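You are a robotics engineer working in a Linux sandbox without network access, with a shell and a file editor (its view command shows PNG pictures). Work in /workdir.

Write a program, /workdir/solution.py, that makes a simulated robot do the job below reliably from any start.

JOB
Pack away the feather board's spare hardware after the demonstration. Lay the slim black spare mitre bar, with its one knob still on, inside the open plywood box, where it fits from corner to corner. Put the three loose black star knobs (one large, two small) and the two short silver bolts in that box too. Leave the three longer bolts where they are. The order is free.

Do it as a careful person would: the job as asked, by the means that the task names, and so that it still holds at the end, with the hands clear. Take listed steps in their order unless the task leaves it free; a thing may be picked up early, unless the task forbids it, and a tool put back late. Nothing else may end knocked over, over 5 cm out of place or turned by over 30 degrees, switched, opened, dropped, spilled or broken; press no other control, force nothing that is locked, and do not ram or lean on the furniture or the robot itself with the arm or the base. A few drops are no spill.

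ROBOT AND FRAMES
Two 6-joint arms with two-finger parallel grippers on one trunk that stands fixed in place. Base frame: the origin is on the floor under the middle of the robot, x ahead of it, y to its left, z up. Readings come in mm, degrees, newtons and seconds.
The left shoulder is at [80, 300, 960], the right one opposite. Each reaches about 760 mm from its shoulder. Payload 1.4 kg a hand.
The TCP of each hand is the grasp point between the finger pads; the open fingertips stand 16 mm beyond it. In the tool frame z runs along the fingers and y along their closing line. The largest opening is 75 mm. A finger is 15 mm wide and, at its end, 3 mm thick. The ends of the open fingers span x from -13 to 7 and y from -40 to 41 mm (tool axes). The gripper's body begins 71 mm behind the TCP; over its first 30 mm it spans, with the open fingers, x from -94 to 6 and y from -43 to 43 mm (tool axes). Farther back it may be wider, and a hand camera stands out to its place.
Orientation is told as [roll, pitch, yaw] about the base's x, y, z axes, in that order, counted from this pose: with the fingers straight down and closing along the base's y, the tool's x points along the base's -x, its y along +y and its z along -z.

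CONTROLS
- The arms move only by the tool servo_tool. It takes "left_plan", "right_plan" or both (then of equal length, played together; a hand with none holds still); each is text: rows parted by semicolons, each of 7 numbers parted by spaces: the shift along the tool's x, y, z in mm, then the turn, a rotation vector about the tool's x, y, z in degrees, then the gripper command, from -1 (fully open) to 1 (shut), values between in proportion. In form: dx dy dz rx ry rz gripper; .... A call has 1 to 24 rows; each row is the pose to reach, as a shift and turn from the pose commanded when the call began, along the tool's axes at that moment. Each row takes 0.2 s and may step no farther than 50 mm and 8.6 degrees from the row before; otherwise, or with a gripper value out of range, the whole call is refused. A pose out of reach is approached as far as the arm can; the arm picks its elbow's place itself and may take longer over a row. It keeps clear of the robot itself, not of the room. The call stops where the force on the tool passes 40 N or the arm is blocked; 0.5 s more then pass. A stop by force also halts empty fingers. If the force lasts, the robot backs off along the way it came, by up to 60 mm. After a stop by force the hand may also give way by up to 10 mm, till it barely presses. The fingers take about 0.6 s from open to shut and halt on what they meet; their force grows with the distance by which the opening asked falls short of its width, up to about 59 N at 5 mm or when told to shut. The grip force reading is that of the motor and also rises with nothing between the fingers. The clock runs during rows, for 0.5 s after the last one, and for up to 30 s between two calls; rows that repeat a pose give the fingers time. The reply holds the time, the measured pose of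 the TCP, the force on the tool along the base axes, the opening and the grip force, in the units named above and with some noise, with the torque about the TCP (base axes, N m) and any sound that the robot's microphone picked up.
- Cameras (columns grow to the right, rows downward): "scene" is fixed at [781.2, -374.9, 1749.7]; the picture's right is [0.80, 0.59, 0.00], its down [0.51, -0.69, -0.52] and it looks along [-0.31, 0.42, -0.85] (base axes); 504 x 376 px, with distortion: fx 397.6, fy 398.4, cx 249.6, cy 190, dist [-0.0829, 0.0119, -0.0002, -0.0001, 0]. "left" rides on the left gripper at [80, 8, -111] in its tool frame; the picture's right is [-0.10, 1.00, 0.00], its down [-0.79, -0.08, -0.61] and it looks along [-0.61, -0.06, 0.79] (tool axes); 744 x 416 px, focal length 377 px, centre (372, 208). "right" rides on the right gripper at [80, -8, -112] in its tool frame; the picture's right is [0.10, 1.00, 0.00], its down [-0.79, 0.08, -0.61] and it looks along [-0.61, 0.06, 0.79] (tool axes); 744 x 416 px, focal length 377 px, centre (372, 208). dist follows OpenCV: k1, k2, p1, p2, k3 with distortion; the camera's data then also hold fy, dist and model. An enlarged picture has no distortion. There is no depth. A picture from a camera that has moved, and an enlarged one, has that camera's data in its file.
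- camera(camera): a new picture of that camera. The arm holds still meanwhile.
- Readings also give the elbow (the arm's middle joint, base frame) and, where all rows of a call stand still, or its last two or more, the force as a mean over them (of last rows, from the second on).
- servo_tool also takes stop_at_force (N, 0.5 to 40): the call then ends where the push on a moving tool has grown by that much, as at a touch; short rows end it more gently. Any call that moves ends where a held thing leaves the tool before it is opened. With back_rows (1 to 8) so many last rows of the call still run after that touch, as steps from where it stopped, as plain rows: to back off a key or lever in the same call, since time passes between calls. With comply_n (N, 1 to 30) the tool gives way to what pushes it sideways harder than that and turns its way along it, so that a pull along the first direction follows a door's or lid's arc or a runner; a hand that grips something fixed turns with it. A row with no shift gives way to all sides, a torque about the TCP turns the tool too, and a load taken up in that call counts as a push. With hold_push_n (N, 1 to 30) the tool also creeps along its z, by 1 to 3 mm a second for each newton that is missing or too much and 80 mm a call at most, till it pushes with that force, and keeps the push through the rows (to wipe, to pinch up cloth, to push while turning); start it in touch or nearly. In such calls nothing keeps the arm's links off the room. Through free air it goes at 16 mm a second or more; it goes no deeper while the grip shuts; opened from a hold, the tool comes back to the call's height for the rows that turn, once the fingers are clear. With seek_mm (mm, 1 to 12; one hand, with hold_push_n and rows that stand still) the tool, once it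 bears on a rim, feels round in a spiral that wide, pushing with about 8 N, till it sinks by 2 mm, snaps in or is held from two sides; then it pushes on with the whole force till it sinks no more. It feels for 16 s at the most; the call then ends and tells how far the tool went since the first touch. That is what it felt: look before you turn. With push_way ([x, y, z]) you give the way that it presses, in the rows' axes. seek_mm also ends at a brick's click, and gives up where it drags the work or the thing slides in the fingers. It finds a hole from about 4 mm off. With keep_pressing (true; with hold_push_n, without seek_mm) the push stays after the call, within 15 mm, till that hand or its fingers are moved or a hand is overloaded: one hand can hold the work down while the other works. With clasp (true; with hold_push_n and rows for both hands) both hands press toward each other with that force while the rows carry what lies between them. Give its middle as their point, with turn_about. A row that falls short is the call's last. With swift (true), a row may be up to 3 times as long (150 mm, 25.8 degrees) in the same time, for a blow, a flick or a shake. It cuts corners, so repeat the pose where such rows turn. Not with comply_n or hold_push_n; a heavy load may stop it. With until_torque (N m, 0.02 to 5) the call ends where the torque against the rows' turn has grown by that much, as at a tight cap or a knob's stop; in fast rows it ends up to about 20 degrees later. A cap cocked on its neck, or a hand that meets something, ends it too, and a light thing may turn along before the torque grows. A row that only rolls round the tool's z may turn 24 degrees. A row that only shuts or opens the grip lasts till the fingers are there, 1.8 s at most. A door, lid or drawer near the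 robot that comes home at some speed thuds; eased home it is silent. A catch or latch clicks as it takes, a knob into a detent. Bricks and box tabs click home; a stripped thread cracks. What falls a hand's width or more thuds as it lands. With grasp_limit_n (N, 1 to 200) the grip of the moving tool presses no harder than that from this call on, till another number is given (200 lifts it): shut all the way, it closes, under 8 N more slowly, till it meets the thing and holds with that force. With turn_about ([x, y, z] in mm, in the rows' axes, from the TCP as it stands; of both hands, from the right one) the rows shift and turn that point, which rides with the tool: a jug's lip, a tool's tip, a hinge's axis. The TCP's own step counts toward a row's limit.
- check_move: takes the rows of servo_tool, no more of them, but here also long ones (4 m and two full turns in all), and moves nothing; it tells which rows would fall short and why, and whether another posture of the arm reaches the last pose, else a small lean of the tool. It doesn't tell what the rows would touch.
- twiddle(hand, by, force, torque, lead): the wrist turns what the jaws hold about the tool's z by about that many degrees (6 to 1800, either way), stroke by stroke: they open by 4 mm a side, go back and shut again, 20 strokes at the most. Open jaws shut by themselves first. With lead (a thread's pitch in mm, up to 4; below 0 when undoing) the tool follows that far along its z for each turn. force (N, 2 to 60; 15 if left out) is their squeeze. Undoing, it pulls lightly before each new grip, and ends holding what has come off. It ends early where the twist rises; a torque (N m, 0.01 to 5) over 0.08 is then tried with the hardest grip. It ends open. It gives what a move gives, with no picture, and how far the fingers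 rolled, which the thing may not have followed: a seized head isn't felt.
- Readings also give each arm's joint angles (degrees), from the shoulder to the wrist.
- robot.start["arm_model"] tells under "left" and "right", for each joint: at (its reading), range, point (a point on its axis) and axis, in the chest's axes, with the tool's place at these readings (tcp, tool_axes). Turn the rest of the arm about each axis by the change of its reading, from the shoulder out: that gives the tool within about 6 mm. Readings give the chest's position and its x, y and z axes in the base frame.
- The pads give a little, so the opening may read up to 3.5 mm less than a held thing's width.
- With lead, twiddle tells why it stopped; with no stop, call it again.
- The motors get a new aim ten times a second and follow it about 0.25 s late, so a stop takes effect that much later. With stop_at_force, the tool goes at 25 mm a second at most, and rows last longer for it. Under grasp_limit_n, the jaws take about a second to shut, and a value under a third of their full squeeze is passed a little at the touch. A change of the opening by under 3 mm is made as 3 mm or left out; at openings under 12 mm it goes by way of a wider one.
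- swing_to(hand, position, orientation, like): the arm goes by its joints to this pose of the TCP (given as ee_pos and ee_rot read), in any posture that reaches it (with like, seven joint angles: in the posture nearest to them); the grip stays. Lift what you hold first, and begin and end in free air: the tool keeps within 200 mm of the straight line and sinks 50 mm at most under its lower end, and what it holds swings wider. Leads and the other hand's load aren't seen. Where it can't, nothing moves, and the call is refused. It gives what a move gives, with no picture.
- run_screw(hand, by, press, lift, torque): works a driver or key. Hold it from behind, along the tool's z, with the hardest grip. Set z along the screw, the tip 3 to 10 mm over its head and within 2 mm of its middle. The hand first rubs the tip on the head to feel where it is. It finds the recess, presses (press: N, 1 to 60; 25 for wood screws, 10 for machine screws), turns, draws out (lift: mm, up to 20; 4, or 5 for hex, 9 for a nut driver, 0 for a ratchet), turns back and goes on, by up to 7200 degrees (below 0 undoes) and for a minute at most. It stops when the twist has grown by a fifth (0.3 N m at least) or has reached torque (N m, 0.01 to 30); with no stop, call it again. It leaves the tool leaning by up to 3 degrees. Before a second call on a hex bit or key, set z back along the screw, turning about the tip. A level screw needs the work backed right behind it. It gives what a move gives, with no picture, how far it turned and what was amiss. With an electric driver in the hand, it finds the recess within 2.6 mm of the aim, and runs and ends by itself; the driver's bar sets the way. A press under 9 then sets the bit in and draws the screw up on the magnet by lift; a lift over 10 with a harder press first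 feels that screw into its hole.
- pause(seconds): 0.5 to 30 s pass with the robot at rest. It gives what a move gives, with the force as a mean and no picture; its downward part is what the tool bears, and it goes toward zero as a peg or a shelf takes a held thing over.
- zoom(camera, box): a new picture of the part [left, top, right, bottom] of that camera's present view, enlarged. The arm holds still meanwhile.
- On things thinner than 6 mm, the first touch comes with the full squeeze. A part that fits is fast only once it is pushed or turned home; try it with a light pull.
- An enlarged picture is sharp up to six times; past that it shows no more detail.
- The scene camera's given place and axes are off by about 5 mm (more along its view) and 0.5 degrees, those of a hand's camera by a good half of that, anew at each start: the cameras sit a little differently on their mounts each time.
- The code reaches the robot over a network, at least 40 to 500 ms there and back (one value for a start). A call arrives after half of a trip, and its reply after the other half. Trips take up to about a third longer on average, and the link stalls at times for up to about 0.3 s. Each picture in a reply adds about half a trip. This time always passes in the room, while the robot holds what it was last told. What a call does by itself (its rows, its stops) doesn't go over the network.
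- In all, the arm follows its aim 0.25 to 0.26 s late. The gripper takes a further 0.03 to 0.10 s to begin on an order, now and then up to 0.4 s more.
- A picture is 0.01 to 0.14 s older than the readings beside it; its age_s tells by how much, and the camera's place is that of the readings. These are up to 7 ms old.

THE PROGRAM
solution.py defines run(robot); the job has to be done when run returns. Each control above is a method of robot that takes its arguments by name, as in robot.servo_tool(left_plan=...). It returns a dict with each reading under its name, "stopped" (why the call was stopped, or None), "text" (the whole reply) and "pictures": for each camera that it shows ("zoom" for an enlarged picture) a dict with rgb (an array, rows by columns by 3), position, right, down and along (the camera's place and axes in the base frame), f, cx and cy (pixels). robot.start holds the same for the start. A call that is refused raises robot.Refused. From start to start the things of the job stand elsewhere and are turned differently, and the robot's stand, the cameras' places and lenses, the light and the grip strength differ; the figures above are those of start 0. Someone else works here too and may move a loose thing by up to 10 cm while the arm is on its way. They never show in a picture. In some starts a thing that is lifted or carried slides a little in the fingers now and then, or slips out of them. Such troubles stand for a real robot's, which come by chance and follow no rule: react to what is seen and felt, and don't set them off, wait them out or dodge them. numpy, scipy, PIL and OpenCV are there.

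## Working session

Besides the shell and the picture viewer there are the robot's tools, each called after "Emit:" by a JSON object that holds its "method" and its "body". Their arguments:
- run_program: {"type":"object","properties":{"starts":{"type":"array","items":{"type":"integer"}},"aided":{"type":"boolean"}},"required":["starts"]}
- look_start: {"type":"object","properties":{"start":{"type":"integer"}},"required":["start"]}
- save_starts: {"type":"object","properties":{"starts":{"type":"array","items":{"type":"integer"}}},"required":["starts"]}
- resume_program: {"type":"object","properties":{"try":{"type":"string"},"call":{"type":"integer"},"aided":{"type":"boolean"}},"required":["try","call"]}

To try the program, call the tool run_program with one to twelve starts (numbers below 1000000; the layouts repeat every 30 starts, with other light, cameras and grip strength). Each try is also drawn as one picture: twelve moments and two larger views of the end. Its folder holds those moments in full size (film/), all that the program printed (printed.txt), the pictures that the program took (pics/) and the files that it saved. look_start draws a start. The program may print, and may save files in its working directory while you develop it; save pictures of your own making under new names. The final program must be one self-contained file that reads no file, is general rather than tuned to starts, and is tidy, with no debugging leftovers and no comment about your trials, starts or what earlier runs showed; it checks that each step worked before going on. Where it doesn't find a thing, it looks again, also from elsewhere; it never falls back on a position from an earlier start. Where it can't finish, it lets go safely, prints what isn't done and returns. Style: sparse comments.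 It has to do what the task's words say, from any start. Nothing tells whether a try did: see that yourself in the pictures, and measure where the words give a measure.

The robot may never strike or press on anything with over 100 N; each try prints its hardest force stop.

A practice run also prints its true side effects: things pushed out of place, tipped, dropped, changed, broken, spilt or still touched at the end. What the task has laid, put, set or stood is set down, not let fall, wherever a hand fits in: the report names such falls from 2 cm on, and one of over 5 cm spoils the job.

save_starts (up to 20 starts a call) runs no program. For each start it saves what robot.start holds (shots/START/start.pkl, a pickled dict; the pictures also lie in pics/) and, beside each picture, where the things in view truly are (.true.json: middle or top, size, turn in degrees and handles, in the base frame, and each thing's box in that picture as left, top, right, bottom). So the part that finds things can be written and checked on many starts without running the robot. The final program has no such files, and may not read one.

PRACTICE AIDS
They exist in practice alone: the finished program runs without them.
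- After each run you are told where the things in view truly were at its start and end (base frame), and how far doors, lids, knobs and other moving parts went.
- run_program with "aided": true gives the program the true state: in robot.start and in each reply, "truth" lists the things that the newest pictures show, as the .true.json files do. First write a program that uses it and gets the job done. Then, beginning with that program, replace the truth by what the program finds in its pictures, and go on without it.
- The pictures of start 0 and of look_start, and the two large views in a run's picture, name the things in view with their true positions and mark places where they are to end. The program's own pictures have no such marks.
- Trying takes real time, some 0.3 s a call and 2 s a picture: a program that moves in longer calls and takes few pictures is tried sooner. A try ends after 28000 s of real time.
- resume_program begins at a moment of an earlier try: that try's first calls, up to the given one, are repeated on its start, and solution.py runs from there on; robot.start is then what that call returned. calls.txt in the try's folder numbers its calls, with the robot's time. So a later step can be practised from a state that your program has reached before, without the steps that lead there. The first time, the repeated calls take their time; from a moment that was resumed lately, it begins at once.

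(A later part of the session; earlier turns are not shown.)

View /workdir/runs/056_start329/film.png

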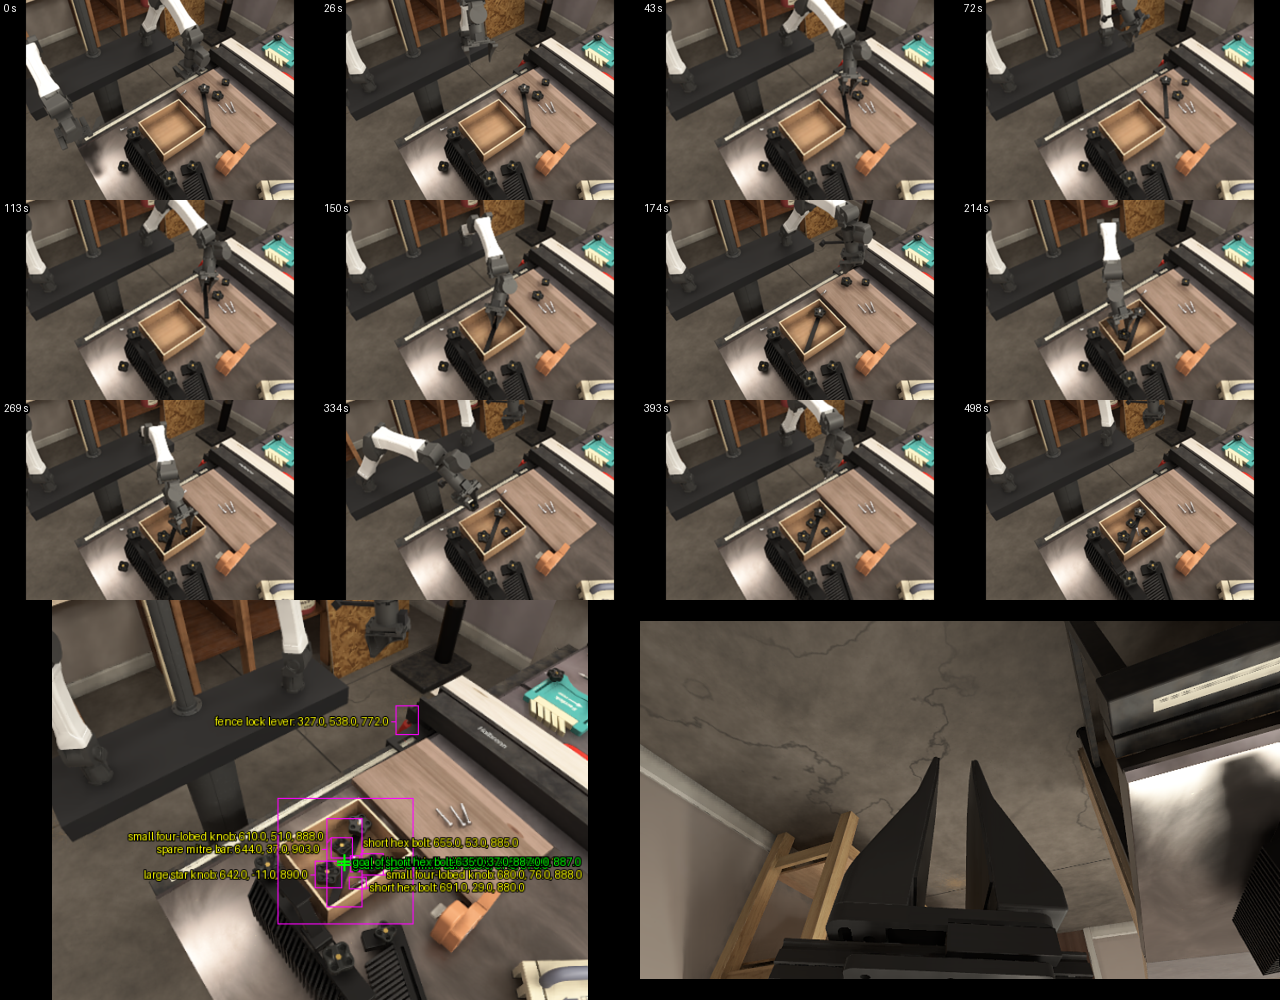

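Emit:
{"method": "run_program", "body": {"starts": [359,248,258,262,257,267], "aided": true}}

```text
start 359: the program ran to its end; ended at 428 s after 263 calls; force stops 0; side effects: none; picture: runs/057_start359/film.png
truly, at the start (base frame, mm): spare mitre bar middle [639.0, 227.0, 918.0], turned 144.0 degrees; plywood box top [635.0, 35.0, 875.0], turned -91.0 degrees; large star knob middle [627.0, 310.0, 905.0], turned 110.0 degrees; plywood box middle [635.0, 35.0, 901.0], turned -91.0 degrees; small four-lobed knob middle [651.0, -208.0, 883.0], turned -2.0 degrees; small four-lobed knob middle [591.0, 402.0, 903.0], turned 85.0 degrees; short hex bolt middle [512.0, 203.0, 894.0], turned 179.0 degrees; short hex bolt middle [502.0, -118.0, 874.0], turned -180.0 degrees; threaded star knob middle [568.0, 278.0, 918.0], turned 144.0 degrees; fence lock lever middle [327.0, 538.0, 772.0], turned to -0.0 degrees (shut 0.0, open 70.0); walnut panel middle [677.0, 308.0, 880.0], turned 88.0 degrees; hex bolt middle [685.0, 283.0, 894.0], turned -94.0 degrees; hex bolt middle [702.0, 310.0, 894.0], turned -102.0 degrees; tall board far knob middle [620.0, -127.0, 1013.0], turned to 0.0 degrees (shut 0.0, open 270.0); hex bolt middle [708.0, 330.0, 894.0], turned -116.0 degrees; tall board comb middle [746.0, -162.0, 939.0], slid to 0.0 (shut 0.0, open 9.0)
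truly, at the end (base frame, mm): spare mitre bar middle [646.0, 34.0, 903.0], turned 124.0 degrees; plywood box top [632.0, 35.0, 875.0], turned -91.0 degrees; large star knob middle [620.0, -3.0, 890.0], turned 124.0 degrees; plywood box middle [632.0, 35.0, 901.0], turned -91.0 degrees; small four-lobed knob middle [636.0, 59.0, 897.0], turned -22.0 degrees; small four-lobed knob middle [673.0, 71.0, 888.0], turned 48.0 degrees; short hex bolt middle [590.0, 26.0, 880.0], turned 85.0 degrees; short hex bolt middle [583.0, 63.0, 880.0], turned 129.0 degrees; fence lock lever middle [327.0, 538.0, 772.0], turned to -0.0 degrees (shut 0.0, open 70.0)
truly, parts that move: fence lock lever turns from 0 (shut) to 70 (open) degrees: -0 at the start, -0 to -0 on the way, -0 at the end; tall board far knob turns from 0 (shut) to 270 (open) degrees: 0 at the start, 0 to 0 on the way, 0 at the end; tall board comb slides from 0 (shut) to 9 (open) mm: 0 at the start, 0 to 0 on the way, 0 at the end; hold-down arm turns from 0 (shut) to 60 (open) degrees: -0 at the start, -0 to -0 on the way, -0 at the end; tall board side knob turns from 0 (shut) to 270 (open) degrees: 0 at the start, 0 to 0 on the way, 0 at the end; flat board far knob turns from 0 (shut) to 270 (open) degrees: 0 at the start, 0 to 0 on the way, 0 at the end; tall board near knob turns from 0 (shut) to 270 (open) degrees: 0 at the start, 0 to 0 on the way, 0 at the end; small board magnet knob turns from 0 (shut) to 180 (open) degrees: -0 at the start, -0 to -0 on the way, -0 at the end
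The bar, three knobs and two short bolts are in the box.

start 248: the program ran to its end; ended at 1543 s after 707 calls; force stops 0; side effects: spare bar on the floor; spare bar/cap on the floor; spare bar was dropped, not set down; picture: runs/057_start248/film.png
truly, at the start (base frame, mm): spare mitre bar middle [639.0, 127.0, 918.0], turned 144.0 degrees; plywood box top [608.0, -63.0, 875.0], turned -88.0 degrees; large star knob middle [627.0, 210.0, 905.0], turned 110.0 degrees; plywood box middle [608.0, -63.0, 901.0], turned -88.0 degrees; small four-lobed knob middle [628.0, -335.0, 883.0], turned 156.0 degrees; small four-lobed knob middle [570.0, 309.0, 903.0], turned 30.0 degrees; short hex bolt middle [512.0, 103.0, 894.0], turned 179.0 degrees; short hex bolt middle [502.0, -218.0, 874.0], turned -180.0 degrees; threaded star knob middle [568.0, 178.0, 918.0], turned 144.0 degrees; tall board far knob middle [620.0, -227.0, 1013.0], turned to 0.0 degrees (shut 0.0, open 270.0); walnut panel middle [677.0, 208.0, 880.0], turned 88.0 degrees; hex bolt middle [685.0, 183.0, 894.0], turned -94.0 degrees; hex bolt middle [702.0, 210.0, 894.0], turned -102.0 degrees; hex bolt middle [708.0, 230.0, 894.0], turned -116.0 degrees; tall board side knob middle [725.0, -204.0, 930.0], turned to 0.0 degrees (shut 0.0, open 270.0); plywood board middle [644.0, 553.0, 879.0], turned 90.0 degrees
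truly, at the end (base frame, mm): spare mitre bar middle [-225.0, 520.0, 28.0], turned -31.0 degrees; plywood box top [608.0, -63.0, 875.0], turned -88.0 degrees; large star knob middle [591.0, -122.0, 890.0], turned 107.0 degrees; plywood box middle [608.0, -63.0, 901.0], turned -88.0 degrees; small four-lobed knob middle [624.0, -1.0, 888.0], turned 156.0 degrees; small four-lobed knob middle [619.0, -58.0, 893.0], turned 73.0 degrees; short hex bolt middle [506.0, 100.0, 894.0], turned -148.0 degrees; short hex bolt middle [579.0, -24.0, 879.0], turned 122.0 degrees; fence lock lever middle [327.0, 438.0, 772.0], turned to -0.0 degrees (shut 0.0, open 70.0); tall board far knob middle [620.0, -227.0, 1013.0], turned to 0.0 degrees (shut 0.0, open 270.0); plywood board middle [644.0, 553.0, 879.0], turned 90.0 degrees
truly, parts that move: tall board far knob turns from 0 (shut) to 270 (open) degrees: 0 at the start, 0 to 0 on the way, 0 at the end; tall board side knob turns from 0 (shut) to 270 (open) degrees: 0 at the start, 0 to 0 on the way, 0 at the end; tall board comb slides from 0 (shut) to 9 (open) mm: 0 at the start, 0 to 0 on the way, 0 at the end; hold-down arm turns from 0 (shut) to 60 (open) degrees: -0 at the start, -0 to -0 on the way, -0 at the end; tall board near knob turns from 0 (shut) to 270 (open) degrees: 0 at the start, 0 to 0 on the way, 0 at the end; fence lock lever turns from 0 (shut) to 70 (open) degrees: -0 at the start, -0 to -0 on the way, -0 at the end; small board magnet knob turns from 0 (shut) to 180 (open) degrees: -0 at the start, -0 to -0 on the way, -0 at the end; rip fence slides from -90 (shut) to 360 (open) mm: 0 at the start, 0 to 0 on the way, -0 at the end
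Setback: the bar has moved
Setback: the bar has moved
Setback: the bar has moved
Setback: the left hand cannot get at the bar
Setback: the bar has moved
Setback: the left hand cannot get at the bar
Setback: the left arm does not get to its place
Setback: no bar is to be seen
Setback: the large knob has moved
Setback: the large knob has moved
Setback: the small knob is not where it was seen
Setback: the large knob has moved
Setback: the fingers do not get down beside the short bolt
Setback: the fingers do not get down beside the short bolt
Setback: the short bolt has moved
Setback: the fingers do not get down beside the short bolt
Setback: the short bolt has moved
Setback: the short bolt is not where it was seen
Setback: the short bolt has moved
Setback: the fingers do not get down beside the short bolt
Setback: the short bolt has moved
Setback: the short bolt has moved
Setback: the short bolt has moved
Not done, not seen to be in the box: 1 bar, 1 bolt.

start 258: the program ran to its end; ended at 440 s after 274 calls; force stops 0; side effects: none; picture: runs/057_start258/film.png
truly, at the start (base frame, mm): spare mitre bar middle [589.0, 77.0, 918.0], turned 144.0 degrees; plywood box top [569.0, -125.0, 875.0], turned -11.0 degrees; large star knob middle [577.0, 160.0, 905.0], turned 110.0 degrees; plywood box middle [569.0, -125.0, 901.0], turned -11.0 degrees; small four-lobed knob middle [431.0, -401.0, 883.0], turned 4.0 degrees; small four-lobed knob middle [513.0, 261.0, 903.0], turned -59.0 degrees; short hex bolt middle [462.0, 53.0, 894.0], turned 179.0 degrees; short hex bolt middle [452.0, -268.0, 874.0], turned -180.0 degrees; threaded star knob middle [518.0, 128.0, 918.0], turned 144.0 degrees; tall board far knob middle [570.0, -277.0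, 1013.0], turned to 0.0 degrees (shut 0.0, open 270.0); walnut panel middle [627.0, 158.0, 880.0], turned 88.0 degrees; hex bolt middle [635.0, 133.0, 894.0], turned -94.0 degrees; hex bolt middle [652.0, 160.0, 894.0], turned -102.0 degrees; hex bolt middle [658.0, 180.0, 894.0], turned -116.0 degrees; tall board comb middle [696.0, -312.0, 939.0], slid to 0.0 (shut 0.0, open 9.0); tall black feather board middle [697.0, -277.0, 944.0], turned -180.0 degrees
truly, at the end (base frame, mm): spare mitre bar middle [577.0, -133.0, 903.0], turned 133.0 degrees; plywood box top [570.0, -126.0, 875.0], turned -11.0 degrees; large star knob middle [563.0, -152.0, 890.0], turned 82.0 degrees; plywood box middle [570.0, -126.0, 901.0], turned -11.0 degrees; small four-lobed knob middle [616.0, -113.0, 888.0], turned 77.0 degrees; small four-lobed knob middle [513.0, -156.0, 888.0], turned -149.0 degrees; short hex bolt middle [582.0, -85.0, 880.0], turned -117.0 degrees; short hex bolt middle [589.0, -60.0, 880.0], turned 164.0 degrees; fence lock lever middle [277.0, 388.0, 772.0], turned to -0.0 degrees (shut 0.0, open 70.0); tall board far knob middle [570.0, -277.0, 1013.0], turned to 0.0 degrees (shut 0.0, open 270.0); teal board fifth feather middle [515.0, 633.0, 880.0], turned to 0.0 degrees (shut 0.0, open 14.0); plywood board middle [594.0, 503.0, 879.0], turned 90.0 degrees; teal board fourth feather middle [539.0, 633.0, 880.0], turned to 0.0 degrees (shut 0.0, open 14.0); teal board third feather middle [563.0, 633.0, 880.0], turned to 0.0 degrees (shut 0.0, open 14.0); teal board second feather middle [587.0, 633.0, 880.0], turned to 0.0 degrees (shut 0.0, open 14.0); teal feather board rear knob middle [483.0, 771.0, 917.0], turned to 0.0 degrees (shut 0.0, open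 270.0)
truly, parts that move: tall board far knob turns from 0 (shut) to 270 (open) degrees: 0 at the start, 0 to 0 on the way, 0 at the end; tall board comb slides from 0 (shut) to 9 (open) mm: 0 at the start, 0 to 0 on the way, 0 at the end; hold-down arm turns from 0 (shut) to 60 (open) degrees: -0 at the start, -0 to -0 on the way, -0 at the end; teal board fifth feather turns from 0 (shut) to 14 (open) degrees: 0 at the start, 0 to 0 on the way, 0 at the end; teal board fourth feather turns from 0 (shut) to 14 (open) degrees: 0 at the start, 0 to 0 on the way, 0 at the end; flat board far knob turns from 0 (shut) to 270 (open) degrees: 0 at the start, 0 to 0 on the way, 0 at the end; tall board near knob turns from 0 (shut) to 270 (open) degrees: 0 at the start, 0 to 0 on the way, 0 at the end; teal board third feather turns from 0 (shut) to 14 (open) degrees: 0 at the start, 0 to 0 on the way, 0 at the end
The bar, three knobs and two short bolts are in the box.

start 262: the program ran to its end; ended at 450 s after 285 calls; force stops 0; side effects: none; picture: runs/057_start262/film.png
truly, at the start (base frame, mm): spare mitre bar middle [639.0, 177.0, 918.0], turned 144.0 degrees; plywood box top [577.0, -31.0, 875.0], turned -11.0 degrees; large star knob middle [627.0, 260.0, 905.0], turned 110.0 degrees; plywood box middle [577.0, -31.0, 901.0], turned -11.0 degrees; small four-lobed knob middle [625.0, -275.0, 883.0], turned -57.0 degrees; small four-lobed knob middle [494.0, 261.0, 903.0], turned 80.0 degrees; short hex bolt middle [512.0, 153.0, 894.0], turned 179.0 degrees; short hex bolt middle [502.0, -168.0, 874.0], turned -180.0 degrees; threaded star knob middle [568.0, 228.0, 918.0], turned 144.0 degrees; fence lock lever middle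 [327.0, 488.0, 772.0], turned to -0.0 degrees (shut 0.0, open 70.0); walnut panel middle [677.0, 258.0, 880.0], turned 88.0 degrees; tall board far knob middle [620.0, -177.0, 1013.0], turned to 0.0 degrees (shut 0.0, open 270.0); hex bolt middle [685.0, 233.0, 894.0], turned -94.0 degrees; hex bolt middle [702.0, 260.0, 894.0], turned -102.0 degrees; hex bolt middle [708.0, 280.0, 894.0], turned -116.0 degrees; tall board side knob middle [725.0, -154.0, 930.0], turned to 0.0 degrees (shut 0.0, open 270.0)
truly, at the end (base frame, mm): spare mitre bar middle [584.0, -39.0, 903.0], turned 132.0 degrees; plywood box top [577.0, -31.0, 875.0], turned -11.0 degrees; large star knob middle [546.0, -46.0, 895.0], turned 88.0 degrees; plywood box middle [577.0, -31.0, 901.0], turned -11.0 degrees; small four-lobed knob middle [606.0, 4.0, 888.0], turned -112.0 degrees; small four-lobed knob middle [650.0, -33.0, 888.0], turned -7.0 degrees; short hex bolt middle [515.0, -82.0, 880.0], turned -124.0 degrees; short hex bolt middle [603.0, -78.0, 886.0], turned 164.0 degrees; fence lock lever middle [327.0, 488.0, 772.0], turned to -0.0 degrees (shut 0.0, open 70.0); tall board far knob middle [620.0, -177.0, 1013.0], turned to 0.0 degrees (shut 0.0, open 270.0)
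truly, parts that move: fence lock lever turns from 0 (shut) to 70 (open) degrees: -0 at the start, -0 to -0 on the way, -0 at the end; tall board far knob turns from 0 (shut) to 270 (open) degrees: 0 at the start, 0 to 0 on the way, 0 at the end; tall board side knob turns from 0 (shut) to 270 (open) degrees: 0 at the start, 0 to 0 on the way, 0 at the end; tall board comb slides from 0 (shut) to 9 (open) mm: 0 at the start, 0 to 0 on the way, 0 at the end; hold-down arm turns from 0 (shut) to 60 (open) degrees: -0 at the start, -0 to -0 on the way, -0 at the end; tall board near knob turns from 0 (shut) to 270 (open) degrees: 0 at the start, 0 to 0 on the way, 0 at the end; flat board far knob turns from 0 (shut) to 270 (open) degrees: 0 at the start, 0 to 0 on the way, 0 at the end; small board magnet knob turns from 0 (shut) to 180 (open) degrees: -0 at the start, -0 to -0 on the way, -0 at the end
Setback: the small knob has moved
The bar, three knobs and two short bolts are in the box.

start 257: the program ran to its end; ended at 396 s after 281 calls; force stops 0; side effects: none; picture: runs/057_start257/film.png
truly, at the start (base frame, mm): spare mitre bar middle [589.0, 127.0, 918.0], turned 144.0 degrees; plywood box top [510.0, -70.0, 875.0], turned 90.0 degrees; large star knob middle [577.0, 210.0, 905.0], turned 110.0 degrees; plywood box middle [510.0, -70.0, 901.0], turned 90.0 degrees; small four-lobed knob middle [593.0, -373.0, 883.0], turned -50.0 degrees; small four-lobed knob middle [500.0, 268.0, 903.0], turned -111.0 degrees; short hex bolt middle [462.0, 103.0, 894.0], turned 179.0 degrees; short hex bolt middle [452.0, -218.0, 874.0], turned -180.0 degrees; threaded star knob middle [518.0, 178.0, 918.0], turned 144.0 degrees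; tall board far knob middle [570.0, -227.0, 1013.0], turned to 0.0 degrees (shut 0.0, open 270.0); walnut panel middle [627.0, 208.0, 880.0], turned 88.0 degrees; hex bolt middle [635.0, 183.0, 894.0], turned -94.0 degrees; hex bolt middle [658.0, 230.0, 894.0], turned -116.0 degrees; hex bolt middle [652.0, 210.0, 894.0], turned -102.0 degrees; tall board comb middle [696.0, -262.0, 939.0], slid to 0.0 (shut 0.0, open 9.0); tall black feather board middle [697.0, -227.0, 944.0], turned -180.0 degrees
truly, at the end (base frame, mm): spare mitre bar middle [516.0, -73.0, 903.0], turned 128.0 degrees; plywood box top [510.0, -70.0, 875.0], turned 90.0 degrees; large star knob middle [539.0, -27.0, 890.0], turned 140.0 degrees; plywood box middle [510.0, -70.0, 901.0], turned 90.0 degrees; small four-lobed knob middle [461.0, -70.0, 888.0], turned -34.0 degrees; small four-lobed knob middle [484.0, -124.0, 888.0], turned -159.0 degrees; short hex bolt middle [528.0, -153.0, 880.0], turned 125.0 degrees; tall board far knob middle [570.0, -227.0, 1013.0], turned to 0.0 degrees (shut 0.0, open 270.0); plywood board middle [594.0, 553.0, 879.0], turned 90.0 degrees; teal board fifth feather middle [515.0, 683.0, 880.0], turned to 0.0 degrees (shut 0.0, open 14.0); teal board fourth feather middle [539.0, 683.0, 880.0], turned to 0.0 degrees (shut 0.0, open 14.0); teal board third feather middle [563.0, 683.0, 880.0], turned to 0.0 degrees (shut 0.0, open 14.0); teal board second feather middle [587.0, 683.0, 880.0], turned to 0.0 degrees (shut 0.0, open 14.0)
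truly, parts that move: tall board far knob turns from 0 (shut) to 270 (open) degrees: 0 at the start, 0 to 0 on the way, 0 at the end; tall board comb slides from 0 (shut) to 9 (open) mm: 0 at the start, 0 to 0 on the way, 0 at the end; hold-down arm turns from 0 (shut) to 60 (open) degrees: -0 at the start, -0 to -0 on the way, -0 at the end; teal board fifth feather turns from 0 (shut) to 14 (open) degrees: 0 at the start, 0 to 0 on the way, 0 at the end; tall board near knob turns from 0 (shut) to 270 (open) degrees: 0 at the start, 0 to 0 on the way, 0 at the end; teal board fourth feather turns from 0 (shut) to 14 (open) degrees: 0 at the start, 0 to 0 on the way, 0 at the end; teal board third feather turns from 0 (shut) to 14 (open) degrees: 0 at the start, 0 to 0 on the way, 0 at the end; teal board second feather turns from 0 (shut) to 14 (open) degrees: 0 at the start, 0 to 0 on the way, 0 at the end
Setback: the box has moved
Setback: the box has moved
The bar, three knobs and two short bolts are in the box.

start 267: the program ran to its end; ended at 396 s after 262 calls; force stops 0; side effects: none; picture: runs/057_start267/film.png
truly, at the start (base frame, mm): spare mitre bar middle [639.0, 177.0, 918.0], turned 144.0 degrees; plywood box top [591.0, -36.0, 875.0], turned 3.0 degrees; large star knob middle [627.0, 260.0, 905.0], turned 110.0 degrees; plywood box middle [591.0, -36.0, 901.0], turned 3.0 degrees; small four-lobed knob middle [543.0, -344.0, 883.0], turned -150.0 degrees; small four-lobed knob middle [542.0, 363.0, 903.0], turned -25.0 degrees; short hex bolt middle [512.0, 153.0, 894.0], turned 179.0 degrees; short hex bolt middle [502.0, -168.0, 874.0], turned -180.0 degrees; threaded star knob middle [568.0, 228.0,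 918.0], turned 144.0 degrees; walnut panel middle [677.0, 258.0, 880.0], turned 88.0 degrees; tall board far knob middle [620.0, -177.0, 1013.0], turned to 0.0 degrees (shut 0.0, open 270.0); hex bolt middle [685.0, 233.0, 894.0], turned -94.0 degrees; hex bolt middle [702.0, 260.0, 894.0], turned -102.0 degrees; hex bolt middle [708.0, 280.0, 894.0], turned -116.0 degrees; tall board side knob middle [725.0, -154.0, 930.0], turned to 0.0 degrees (shut 0.0, open 270.0); tall board comb middle [746.0, -212.0, 939.0], slid to 0.0 (shut 0.0, open 9.0)
truly, at the end (base frame, mm): spare mitre bar middle [596.0, -42.0, 903.0], turned 147.0 degrees; plywood box top [591.0, -36.0, 875.0], turned 3.0 degrees; large star knob middle [583.0, -63.0, 890.0], turned 54.0 degrees; plywood box middle [591.0, -36.0, 901.0], turned 3.0 degrees; small four-lobed knob middle [610.0, 14.0, 888.0], turned -115.0 degrees; small four-lobed knob middle [651.0, -23.0, 888.0], turned -81.0 degrees; short hex bolt middle [538.0, -102.0, 880.0], turned -105.0 degrees; short hex bolt middle [522.0, -51.0, 879.0], turned 107.0 degrees
truly, parts that move: tall board far knob turns from 0 (shut) to 270 (open) degrees: 0 at the start, 0 to 0 on the way, 0 at the end; tall board side knob turns from 0 (shut) to 270 (open) degrees: 0 at the start, 0 to 0 on the way, 0 at the end; tall board comb slides from 0 (shut) to 9 (open) mm: 0 at the start, 0 to 0 on the way, 0 at the end; hold-down arm turns from 0 (shut) to 60 (open) degrees: -0 at the start, -0 to -0 on the way, -0 at the end; tall board near knob turns from 0 (shut) to 270 (open) degrees: 0 at the start, 0 to 0 on the way, 0 at the end; rip fence slides from -90 (shut) to 360 (open) mm: 0 at the start, 0 to 0 on the way, 0 at the end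; small board magnet knob turns from 0 (shut) to 180 (open) degrees: -0 at the start, -0 to -0 on the way, -0 at the end; small magnetic board comb slides from 0 (shut) to 8 (open) mm: -0 at the start, -0 to -0 on the way, -0 at the end
The bar, three knobs and two short bolts are in the box.
```

```bash
cd /workdir; grep -v '   step' runs/057_start248/notes.txt | cut -c1-190 | head -90
```

```text
[11]    notice 1.54 bar [628.1 119.  870. ]
[11]    notice 1.51 small knob [556.9 304.2 870. ]
[11]    notice 1.49 small knob [ 628.2 -347.4  870. ]
[11]    notice 1.46 large knob [617.  200.8 870. ]
[11]    notice 1.2 long bolt [697.  224.2 870. ]
[11]    notice 1.17 long bolt [692.  203.2 870. ]
[11]    notice 1.08 long bolt [674.8 175.8 870. ]
[11]    notice 0.84 short bolt [ 506.4 -231.6  870. ]
[11]    notice 0.82 short bolt [498.6  92.6 870. ]
[11] box [608. -75. 933.] yaw 92 err [  0.1 -11.8] true yaw -88 tilt 0 z [870.0, 933.0] board [ 621. -238. 1022.] 1.5 panel [521.5 616.2 890. ]
[15] cal left [ 439.7   50.5 1101.2] 1.0 281 [ -0.6 -13.6  -2.3   4.3  -2.   -1.6]
[18] cal left [ 458.5  -43.8 1030.8] 1.0 288 [ 4.8  2.  -1.6  0.7  0.4 -0. ]
[21] cal left [ 495.5   91.1 1059.6] 1.0 288 [-2.2 -2.5  2.9 -0.3 -0.3  0. ]
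[23] bar fit 0.59 108 0.61
[23] found [(np.float64(1.3), 'bar', array([647., 119., 870.])), (np.float64(1.32), 'bar', array([652., 116., 870.]))]
[25] bar fit 0.88 158 0.79
[26] grasp bar [647. 119. 870.] yaw 144 err [ 7.6 -8. ] true yaw 144 tilt 0 z [890.0, 946.0] cost 8 [-36.  45.   3.] 38.63 [27.7]
[29] bar fit 0.29 31 0.31
[29] found []
[29] TROUBLE the bar has moved
[33] bar fit 0.7 122 0.64
[33] found [(np.float64(1.44), 'bar', array([651., 113., 870.])), (np.float64(1.31), 'bar', array([653., 112., 870.]))]
[34] grasp bar [647. 119. 870.] yaw 144 err [ 7.6 -8. ] true yaw 144 tilt 0 z [890.0, 946.0] cost 9 [-36.  43.  -0.] 37.01 [23.6]
[37] bar fit 0.25 25 0.25
[37] found []
[37] TROUBLE the bar has moved
[55] examined 0.24 bar [707.  81. 915.] tilt 26/0 err [ 68. -46.  -3.] knob [ 212. -147.   -8.] in box False
[61] examined 0.18 bar [749. 387. 913.] tilt 16/0 err [110. 260.  -5.] knob [268. 206. -16.] in box False
[67] examined 0.2 bar [730. 364. 902.] tilt 102/0 err [ 91. 237. -16.] knob [ 74. 185. -15.] in box False
[73] examined 0.24 bar [554. 369. 891.] tilt 125/0 err [-85. 242. -27.] knob [-102.  191.  -26.] in box False
[74] grasp bar [554. 392. 907.] yaw -180 cost 13 [ 0. 48.  0.] 54.39 [63.3]
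[79] refit 0.14
[79] aim askew False [ 3.2 -4.2 -2.6]
[79] TROUBLE the bar has moved
[97] examined 0.25 bar [743. 453. 911.] tilt 146/0 err [104. 326.  -7.] knob [260. 288. -22.] in box False
[98] grasp bar [744. 469. 934.] yaw 8 cost 5057 [ 8. 25.  0.] 55.0 [-30.]
[98] TROUBLE the left hand cannot get at the bar
[115] examined 0.27 bar [709. 457. 899.] tilt 138/0 err [ 70. 330. -19.] knob [ 53. 278. -19.] in box False
[116] grasp bar [709. 475. 920.] yaw -180 cost 23 [ 0. 48.  1.] 45.24 [5.7]
[119] refit 0.08
[119] aim askew False [-1.2 10.9 -1.5]
[119] TROUBLE the bar has moved
[137] examined 0.26 bar [756. 450. 913.] tilt 143/0 err [117. 323.  -5.] knob [274. 280. -16.] in box False
[138] grasp bar [757. 467. 936.] yaw 6 cost 5056 [ 6. 27.  0.] 49.48 [-30.]
[138] TROUBLE the left hand cannot get at the bar
[155] examined 0.25 bar [712. 444. 919.] tilt 136/0 err [ 73. 317.   1.] knob [232. 269.  -4.] in box False
[161] examined 0.2 bar [693. 368. 894.] tilt 121/0 err [ 54. 241. -24.] knob [ 37. 190. -19.] in box False
[167] examined 0.27 bar [638. 115. 918.] tilt 4/0 err [ -1. -12.   0.] knob [ -1. -10.  -2.] in box False
[168] grasp bar [640. 117. 890.] yaw 143 err [  0.7 -10.3] true yaw 144 tilt 0 z [890.0, 946.0] cost 5 [-37.  46.   0.] 50.05 [33.2]
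[173] refit 0.16
[173] aim askew True [ -0.3   2.5 -10.6]
[176] TROUBLE the left arm does not get to its place
[194] examined 0.12 bar [343. 250. 892.] tilt 133/0 err [ 568. -270.  864.] in box False
[200] examined 0.23 bar [684. 369. 890.] tilt 78/0 err [ 909. -151.  862.] in box False
[206] examined 0.23 bar [697. 378. 890.] tilt 55/0 err [ 922. -142.  862.] in box False
[212] examined 0.17 bar [524. 359. 903.] tilt 63/0 err [ 749. -161.  875.] in box False
[218] examined 0.23 bar [649. 364. 902.] tilt 101/0 err [ 874. -156.  874.] in box False
[230] cal right [ 428.7 -162.3 1098.4] 1.0 251 [ -3.4 -14.2  -4.1   0.1   1.4  -0.2]
[233] cal right [ 492.1 -181.9 1030. ] 1.0 273 [ 0.4  1.5 -1.1 -0.2  0.6  0.3]
[236] cal right [ 464.   -75.  1059.1] 1.0 288 [-0.7  1.2 -0.8  0.3 -0.4  0.1]
[267] TROUBLE no bar is to be seen
[270] found []
[272] found [(1.13, 'large knob', array([692., 292., 870.]))]
[274] found [(1.29, 'large knob', array([695., 299., 870.]))]
[275] grasp large knob [692. 292. 870.] yaw 54 err [28.3 -6.8] true yaw 126 tilt 0 z [890.0, 920.0] cost 3 [30. 48. -3.] 75.0 [14.]
[278] aim [inf inf inf]
[278] TROUBLE the large knob has moved
[282] found [(1.25, 'large knob', array([696., 288., 870.]))]
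[283] grasp large knob [692. 292. 870.] yaw 56 err [28.3 -6.8] true yaw 126 tilt 0 z [890.0, 920.0] cost 4 [30. 48. -3.] 71.68 [13.4]
[286] aim [inf inf inf]
[286] TROUBLE the large knob has moved
[304] examined 0.6 large knob [667. 285. 901.] tilt 0/0 err [ -0. -12.  -4.] in box False
[306] found []
[308] found []
[310] found []
[312] found []
[314] found []
[316] found []
[318] found []
[320] found []
[320] TROUBLE the small knob is not where it was seen
[324] found [(1.42, 'small knob', array([ 625., -349.,  870.]))]
[325] grasp small knob [ 628. -347.  870.] yaw 18 err [  0.2 -12.4] true yaw 156 tilt 0 z [870.0, 897.0] cost 4 [19. 48.  1.] 69.0 [45.9]
[328] aim [-0.3  1.1  0.6]
[337] gripped 35.4 [ 2.7  0.   2.7 -0.2 -0.6  0. ]
[340] placing small knob cost 23 [21. 50.  3.] [ 58.  -13.8 -57.5] [25.5]
[343] rim 1.0 129 [ 0.1  0.1 -2.1 -0.   0.1 -0.1]
[345] rim 1.0 120 [ 0.8  1.7 -0.3 -0.1 -0.1 -0.2]
[354] down [ 2.4  2.1 -2.1  0.6 -1.1  0.2]
[357] placed [623. -13. 875.] yaw 20 err [ -0.6 -12.5] true yaw 156 tilt 0 z [875.0, 902.0]
```

View /workdir/runs/057_start248/film.png

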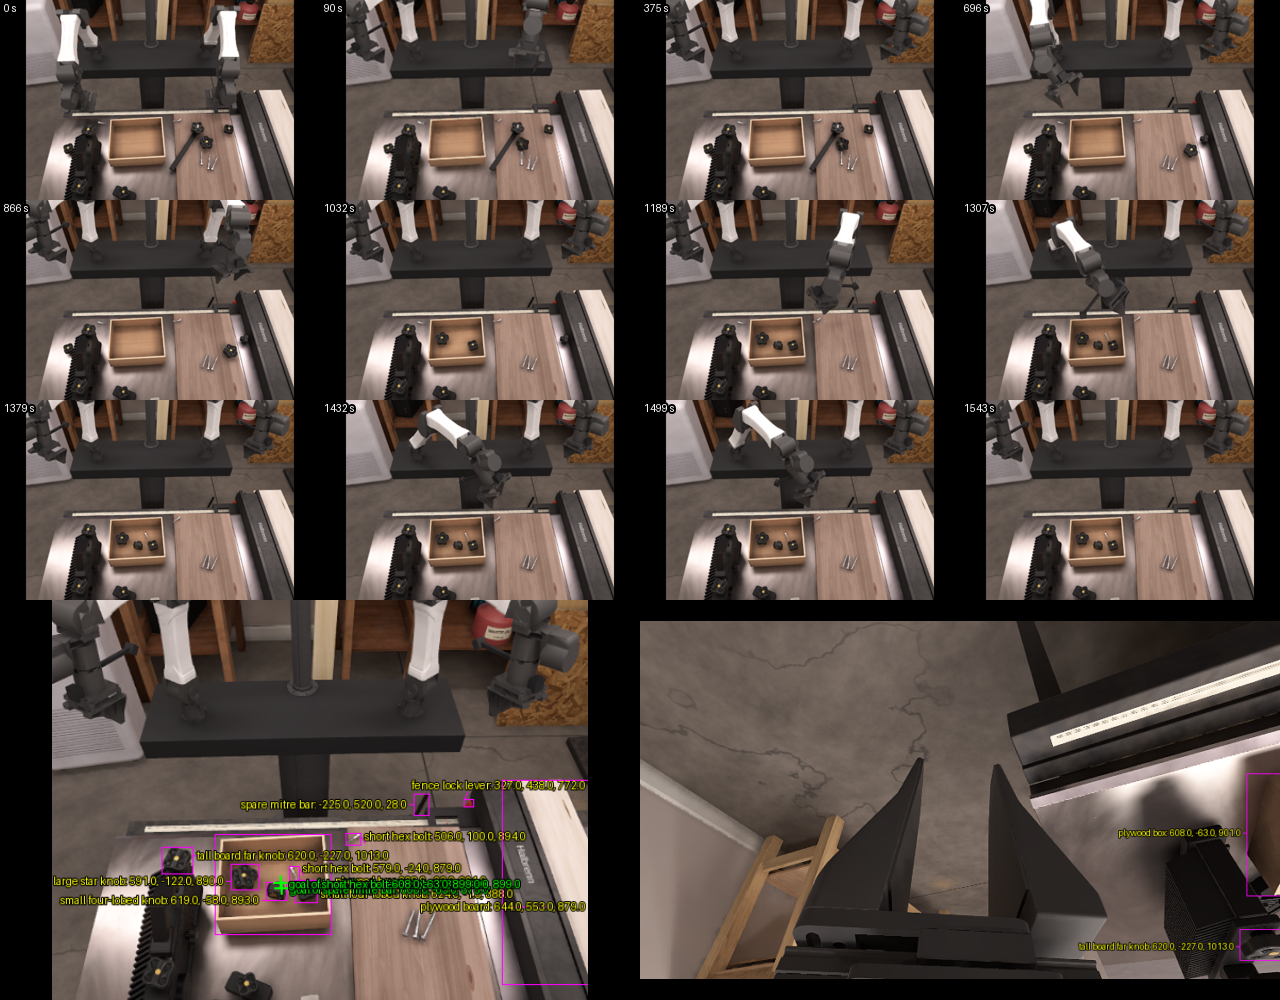

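```bash
cd /workdir && cat src/bb_find.py; ls runs/057_start248/pics | head -20; cat tmp/pics.py; cat tmp/replay.py
```

```text
# ---------------------------------------------------------------- finding things

RIM_EDGES = rectangle_edges((BOX_INNER, 1), (BOX_OUTER, -1))
BAR_SOLIDS = (SHAPES['bar'][:1] + [(88, 88, 0, 0, 10, 15, 27), (88, 88, 0, 0, 21.3, 26.5, 40.5)]
              + [(88 + x, 88 + x, y, y, 9.3, 26.5, 40.5) for x, y in circle(17.4, count=5)])


def around(place, reach):
    return place[0] - reach, place[0] + reach, place[1] - reach, place[1] + reach


def search_box(views, area):
    """Likely poses of the rim: a pale ring with plywood inside."""
    plan = Plan(views, RIM_Z, area, 2.0)
    ridge = np.minimum(cv2.morphologyEx(np.log(plan.rgb[..., 2] + 12), cv2.MORPH_TOPHAT, square(9)), 0.5) * plan.free
    wood = np.clip(warmth(plan.rgb), 0, 0.35) * plan.free

    def score(yaw):
        return (plan.mean(ridge, [centred(BOX_OUTER), centred(BOX_INNER)], yaw)
                + plan.mean(wood, [centred(np.subtract(BOX_INNER, 5))], yaw))

    return [pose for _, pose in plan.peaks(score, np.arange(0, 180, 2.0), 40, 0.15, 2)]


def align_box(view, box, spread, pivot):
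    """Coarse fit of the rim in a view whose camera pose is uncertain."""
    rgb = view.smooth(0.8)
    width = int(np.clip(20 / view.grain(box[:3, 3]), 9, 45))
    ridge = cv2.morphologyEx(np.log(rgb[..., 2] + 12), cv2.MORPH_TOPHAT, square(width))
    by_wood = cv2.dilate(cv2.erode((warmth(rgb) > 0.3).astype(np.uint8), square(3)), square(width))
    pale = (ridge > 0.3) & (by_wood > 0) & (rgb[..., 0] > 120) & (rgb[..., 0] >= rgb[..., 2])
    distance = cv2.distanceTransform((~pale).astype(np.uint8), cv2.DIST_L2, 3)
    points = sides(np.add(BOX_INNER, BOX_OUTER) / 2, 14)[0]
    steps = np.zeros((1, 6))
    for scale, cap in ((1, 40), (0.4, 25), (0.2, 14), (0.1, 8), (0.05, 5), (0.025, 4)):
        steps = steps[np.arange(6000) % len(steps)] + scale * np.array(spread) * RANDOM.normal(size=(6000, 6))
        pixels = view.project(carry(nudged(box, steps, pivot), points))
        miss = np.where(view.lookup(view.free, pixels) > 0, np.minimum(view.lookup(distance, pixels) / cap, 1), 0.55)
        steps = steps[np.argsort(miss.mean(1) + 0.004 * ((steps / spread) ** 2).sum(1))[:60]]
    return nudged(box, steps[0], pivot)


def fit_box(view, box, spread, pivot):
    return fit_edges([(view, view.smooth(0.7)[..., 1:].mean(-1))], RIM_EDGES, box, spread, pivot, (6, 4, 3))


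def find_panel(view, area, square):
    """The walnut panel, which lies about square to the table."""
    plan = Plan([view], PANEL_Z, area, 4.0)
    red = np.clip(plan.rgb[..., 0] - plan.rgb[..., 2], 0, 40)

    def score(yaw):
        inside, share = plan.seen_mean(red, [centred(PANEL_HALF)], yaw)
        outside = plan.seen_mean(red, [centred(PANEL_HALF), centred(np.add(PANEL_HALF, 24))], yaw)[0]
        return (inside - outside) * np.minimum(share / 0.4, 1)

    rgb = view.smooth(0.9)
    sights, edges = [(view, rgb[..., 0] - rgb[..., 2])], rectangle_edges((PANEL_HALF, -1))
    fits = [fit_edges(sights, edges, pose, (15, 15, 0.1, 0.01, 0.01, 3), pose[:3, 3], (5, 3))
            for _, peak in plan.peaks(score, square + np.arange(-16, 17, 2.0), 50, 4, 3)
            for pose in peak @ flat(np.arange(-30, 31, 15), 0, 0, 0)]
    fit = max(fits, key=lambda fit: fit.share, default=None)
    if fit and fit.share > 0.4:
        return Body('panel', levelled(fit.pose, PANEL_Z))


def brass_map(plan):
    """How much each place looks like a knob's brass insert in its black head."""
    light = lightness(plan.rgb)
    centre = plan.mean(light, [circle(4.2)])
    ring = plan.stencil([circle(13), circle(8)])
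    brightest = cv2.dilate(plan.blurred(light, 1.6), (ring > ring.max() / 2).astype(np.uint8))
    contrast = np.minimum(centre - plan.mean(light, [circle(12), circle(6.5)]), centre - brightest + 0.45)
    colour = plan.blurred(plan.rgb, 1.5)
    red, green = colour[..., 0], colour[..., 1]
    golden = (warmth(colour) > 0.15) & (green > 0.68 * red) | (green > 0.9 * plan.rgb.max())
    yellow = np.log((plan.rgb[..., 1] + 12) / (plan.rgb[..., 2] + 12))
    tint = plan.mean(yellow, [circle(3.6)]) - plan.mean(yellow, [circle(12), circle(6.5)])
    return (0.5 * contrast * golden + 2 * tint) * plan.free


def find_board(views, area):
    """The tall feather board: a black body with two knobs on top."""
    wide, plan = views[0], Plan(views, BOARD_Z, area, 1.0)
    light, brass, rated = lightness(wide.rgb), brass_map(plan), []
    brass_near = cv2.dilate(brass, square(5))
    for _, spot in plan.peaks(lambda _: brass, [0], 20, 0.45, 12):
        for yaw, along in zip(*grid(np.arange(-12, 13, 1.5), (0, -200))):
            board = Body('tall board', flat(*spot[:3, 3], yaw) @ frame((along, 0, 0)))
            inside = wide.shadow(board.blocks())
            if inside.sum() > 1000:
                beside = cv2.dilate(inside, square(9)) - inside
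                knobs = plan.sample(brass_near, carry(board.pose, np.array([[0.0, 0, 0], [200, 0, 0]])))
                rated.append((light[beside > 0].mean() - light[inside > 0].mean() - light[inside > 0].std()
                              + 0.2 * knobs.clip(0, 0.8).sum() - 0.012 * abs(yaw) + 0.0001 * along, board))
    if rated:
        return max(rated, key=lambda pair: pair[0])[1]


def knob_edges(kind):
    """Pairs of points just within and without a knob's outline and the holes in its lobes."""
    count, mean, swell, ring, first = (5, 24, 2.6, 17, 0) if kind == 'large knob' else (4, 19.2, -2.3, 13.3, 45)
    radius = mean + swell * np.cos(count * np.linspace(0, 2 * np.pi, 60, endpoint=False))
    holes = circle(ring, count=count) @ turn('z', first)[:2, :2].T
    return [at_height(np.vstack([circle(radius + out, count=60)] + [circle(4.6 + out, *at, 10) for at in holes]), 0)
            for out in (-1.2, 1.2)]


def find_knobs(views, z, area):
    plan = Plan(views, z + 28.5, area, 0.8)
    brass, light, found = brass_map(plan), lightness(plan.rgb), []
    for value, spot in plan.peaks(lambda _: brass, [0], 30, 0.5):
        poses, rated = flat(*spot[:2, 3], z, np.arange(0, 90, 2.0)), []
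        for kind in ('large knob', 'small knob'):
            within, without = (plan.sample(light, carry(poses, points)) for points in knob_edges(kind))
            step = without - within
            match = np.minimum(np.abs(step), 0.3).mean(1) + 0.5 * np.clip(step, -0.3, 0.3).mean(1)
            rated.append((match.max(), Body(kind, poses[match.argmax()])))
        knob = max(rated, key=lambda pair: pair[0])[1]
        ray = spot[:3, 3] - views[0].pose[:3, 3]
        knob.pose[:2, 3] += ray[:2] * (z + knob.height - plan.z) / ray[2]
        found.append((value, knob))
    return found


def brass_offset(view, knob):
    """How far across the line of sight the knob's insert appears from where it should be."""
    top = knob.place + [0, 0, knob.height]
    plan = Plan([view], top[2], around(top, 50), 0.8)
    brass, offsets = brass_map(plan), [np.full(3, np.inf)]
    for _, seen in plan.peaks(lambda _: brass, [0], 30, 0.5):
        ray, offset = unit(seen[:3, 3] - view.pose[:3, 3]), seen[:3, 3] - top
        offsets.append(offset - ray * (offset @ ray))
    return min(offsets, key=np.linalg.norm)


def fit_bar(view, pose, spread):
    """Fit the bar's outline; it may turn about the place where it is gripped."""
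    pivot, knob = carry(pose, np.array([[BAR_BALANCE, 0, 5], [88, 0, 33]]))
    reaches = np.clip(np.array([9, 5, 2.5, 1.4]) / view.grain(knob), 3, 48)
    sights = [(view, 60 * lightness(view.smooth(0.8)))]
    return fit_edges(sights, silhouette_edges(BAR_SOLIDS), pose, spread, pivot, reaches)


def find_bars(views, z, area):
    plan = Plan(views, z + 8, area, 2.0)
    light = lightness(plan.rgb)

    def score(yaw):
        bar, share = plan.seen_mean(light, [rectangle(-100, 100, -7, 7)], yaw)
        beside = [plan.seen_mean(light, [rectangle(-60, 60, y, y + 6)], yaw)[0] for y in (-23, 17)]
        return np.minimum(np.minimum(*beside) - bar, 1.5) * np.minimum(share / 0.5, 1)

    found = []
    for _, line in plan.peaks(score, np.arange(0, 180, 2.0), 90, 0.25, 4):
        along, yaw = grid(np.arange(-60, 61, 5), (0, 180))
        poses = levelled(line, z) @ flat(along, 0, 0, yaw)
        view = max(views, key=lambda view: view.sees(carry(line, at_height(rectangle(-110, 110, -9, 9, 9), 0))).sum())
        pose = max(poses, key=lambda pose: darkness(view, Body('bar', pose, BAR_SOLIDS)))
        fit = fit_bar(view, pose, (10, 5, 0.1, 0.01, 0.01, 3))
        knob = carry(fit.pose, at_height(circle(20, 88), 35))
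        near = view.grain(knob[0]) < 1.3
        if fit.count > 50 and fit.share > (0.6 if near else 0.75) and view.sees(knob).mean() > 0.6:
            value = fit.share + darkness(view, Body('bar', fit.pose, BAR_SOLIDS))
            found.append((value, Body('bar', levelled(fit.pose, z))))
    return found


def darkness(view, body):
    """How much darker the picture is within the body's outline than around it."""
    inside = view.shadow(body.blocks())
    beside = cv2.dilate(inside, square(2 * int(5 / view.grain(body.place)) + 3)) - inside
    inner, outer = (lightness(view.rgb[mask * view.free > 0]) for mask in (inside, beside))
    return outer.mean() - inner.mean() if min(len(inner), len(outer)) > 20 else 0.0


def colour_slopes(plan, sigma):
    """Gradients of lightness and of tint."""
    colours = np.log(plan.blurred(plan.rgb, sigma) + 20)
    light, tint = colours.mean(-1), 2 * (colours[..., 0] - colours[..., 2])
    return np.array([np.gradient(light, plan.step), np.gradient(tint, plan.step)])


def has_ends(plan, pose, half):
    """Whether both ends of a ridge show more than lines that run on."""
    slopes, (x, y, _) = colour_slopes(plan, 1.0), np.moveaxis(carry(inverse(pose), plan.points), -1, 0)
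    windows = [np.exp(-((x - end) / 8) ** 4 - (y / 7) ** 4) for end in (-half, half)]
    weak, strong = np.linalg.eigvalsh(np.einsum('caij,cbij,wij->wab', slopes, slopes, windows)).T
    return (weak > 0.085 * strong).all()


def bolt_score(plan, half):
    """For each yaw a map: a narrow ridge of this half length with a head, and none beyond its ends."""
    slopes = colour_slopes(plan, 0.6)
    steep = np.hypot(slopes[:, 0], slopes[:, 1]) + 1e-6
    edge = np.tanh(steep / 0.07) * (plan.free & (warmth(plan.rgb) < 0.3) & (plan.blurred(plan.rgb.mean(-1), 3) > 50))
    busy, hidden = plan.mean(edge.max(0), [circle(2.3)]), plan.mean(~plan.free, [circle(4)])

    def score(yaw):
        spin = turn('z', yaw)[:2, :2].astype(np.float32)

        def at(image, x, y=0):
            return np.roll(image, np.rint(spin @ [-x, -y] / plan.step).astype(int), (1, 0))

        facing = (slopes[:, 1] * spin[0, 1] + slopes[:, 0] * spin[1, 1]) / steep
        across = edge * facing * np.square(np.square(facing))
        flanks = plan.mean(np.dstack([*across, *-across]).clip(0), [rectangle(-4, 4, -5, 5)], yaw)
        ridge = 3 * np.maximum(np.minimum(flanks[..., 0], flanks[..., 2]), np.minimum(flanks[..., 1], flanks[..., 3]))
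        beyond = np.maximum(ridge, 0.6 * hidden)
        shank = [at(ridge, x) for x in np.linspace(5 - half, half - 9, int(half / 5))]
        return (0.4 * (np.min(shank, 0) + np.mean(shank, 0))
                + 0.3 * np.minimum(at(busy, half - 3, 5), at(busy, half - 3, -5))
                - 0.7 * np.maximum(at(beyond, half + 7), at(beyond, -half - 7))
                - 0.08 * sum(at(busy, x, y) for x in (5 - half, -2) for y in (-8.5, 8.5)))

    return score


def find_bolts(views, z, area):
    plan, found = Plan(views, z + 4.5, np.add(area, (-30, 30, -30, 30)), 1.0), []
    within = np.pad(np.ones(np.subtract(plan.free.shape, 60), np.float32), 30)
    for kind, half, bonus in (('short bolt', 17, 0), ('long bolt', 29, 0.25)):
        score = bolt_score(plan, half)
        for _, rough in plan.peaks(lambda yaw: score(yaw) * within, np.arange(0, 360, 12.0), 12, 0.35, 5):
            near = Plan(views, z + 4.5, around(rough[:3, 3], half + 22), 0.6)
            finer, close = bolt_score(near, half), np.linalg.norm(near.points - rough[:3, 3], axis=-1) < 7
            yaws = yaw_of(rough) + np.add(*grid(np.arange(-9, 10, 3), (0, 180)))
            for value, pose in near.peaks(lambda yaw: finer(yaw) * close, yaws, 14, 0.4, 1):
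                steep = unit(views[0].pose[:3, 3] - pose[:3, 3])[2] > 0.42
                if steep and (kind == 'long bolt' or has_ends(near, pose, half)):
                    found.append((value + bonus, Body(kind, levelled(pose, z))))
    return distinct(found)


def distinct(found):
    """Rated bodies, best first, without those that lie on better ones."""
    kept = []
    for value, body in sorted(found, key=lambda pair: -pair[0]):
        core = carry(body.pose, np.array([[x, 0, 4.0] for x in (-8, 0, 8)]))
        if all(other.gap(core[None])[0] > 2 for _, other in kept):
            kept.append((value, body))
    return kept


000_left.json
000_left.png
000_right.json
000_right.png
000_scene.json
000_scene.png
006_scene.json
006_scene.png
007_zoom.json
007_zoom.png
008_zoom.json
008_zoom.png
009_zoom.json
009_zoom.png
010_zoom.json
010_zoom.png
011_zoom.json
011_zoom.png
012_zoom.json
012_zoom.png
from data import *
from views import gam
d=glob.glob(f'/workdir/runs/{sys.argv[1]}*')[0]; ims=[]
for n in sys.argv[2:]:
    f=glob.glob(f'{d}/pics/{int(n):03d}_*.png')[0]; im=cv2.imread(f)[...,::-1].astype(np.float32); im=gam(im,.75)
    if 'left' in f or 'right' in f: im=im[::-1,::-1]
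    im=cv2.resize(np.ascontiguousarray(im),(int(416*im.shape[1]/im.shape[0]),416)); im=np.pad(im,((0,0),(0,744-im.shape[1]),(0,0))); cv2.putText(im,n,(5,20),0,.7,(255,255,0),2); ims.append(im)
save(ims,3 if len(ims)>4 else 2,width=1800 if len(ims)>4 else 1488)
"""replay.py RUN.. : replays logged runs with their own solution and dumps the placing states"""
import sys,pickle,importlib.util,copy,os,glob,numpy as np
def go(d):
    L=pickle.load(open(d+'/log.pkl','rb'))
    sp=importlib.util.spec_from_file_location('sol',d+'/solution.py'); m=importlib.util.module_from_spec(sp); sp.loader.exec_module(m)
    m.note=lambda *a:None; m.check=m.check_pose=m.angles_of=lambda *a:None; m.print=lambda *a:None
    class R:
        Refused=KeyError; start=L[0][2]; i=0
        def __getattr__(s,name):
            def call(**kw):
                s.i+=1
                if L[s.i][0]!=name: raise SystemExit(f'diverged at {s.i}')
                return L[s.i][2]
            return call
    r=R(); out=[]; pp=m.plan_placing; pack=lambda b:(b.kind,b.pose.copy(),b.solids)
    def plan(arm,box,bodies,more):
        mv=pp(arm,box,bodies,more)
        out.append(dict(n=r.i,arm={k:copy.deepcopy(v) for k,v in arm.__dict__.items() if k not in('robot','eye','chain','load')},load=pack(arm.load),box=pack(box),bodies=[pack(b) for b in bodies],more=more,move=tuple(mv),path=[]))
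        return mv
    m.plan_placing=plan; send=m.Arm.send
    def send2(arm,aims):
        try: send(arm,aims)
        finally:
            if out and r.i<out[-1]['n']+35: out[-1]['path'].append((r.i,arm.pose,arm.opening,arm.load is not None,arm.trim.copy()))
    m.Arm.send=send2
    try: m._run(r)
    except SystemExit as e: print(d,e)
    truth=[(i,[t for t in e[2].get('truth') or [] if 'centre' in t]) for i,e in enumerate(L)]
    pickle.dump(dict(plans=out,truth=truth,start={k:v for k,v in L[0][2].items() if k!='truth'}),open(f'/workdir/tmp/pl_{d[-3:]}.pkl','wb'))
for a in sys.argv[1:]:
    for d in sorted(glob.glob(f'/workdir/runs/{a}*')):
        if os.path.exists(d+'/log.pkl'): go(d); print(d,flush=True)
```

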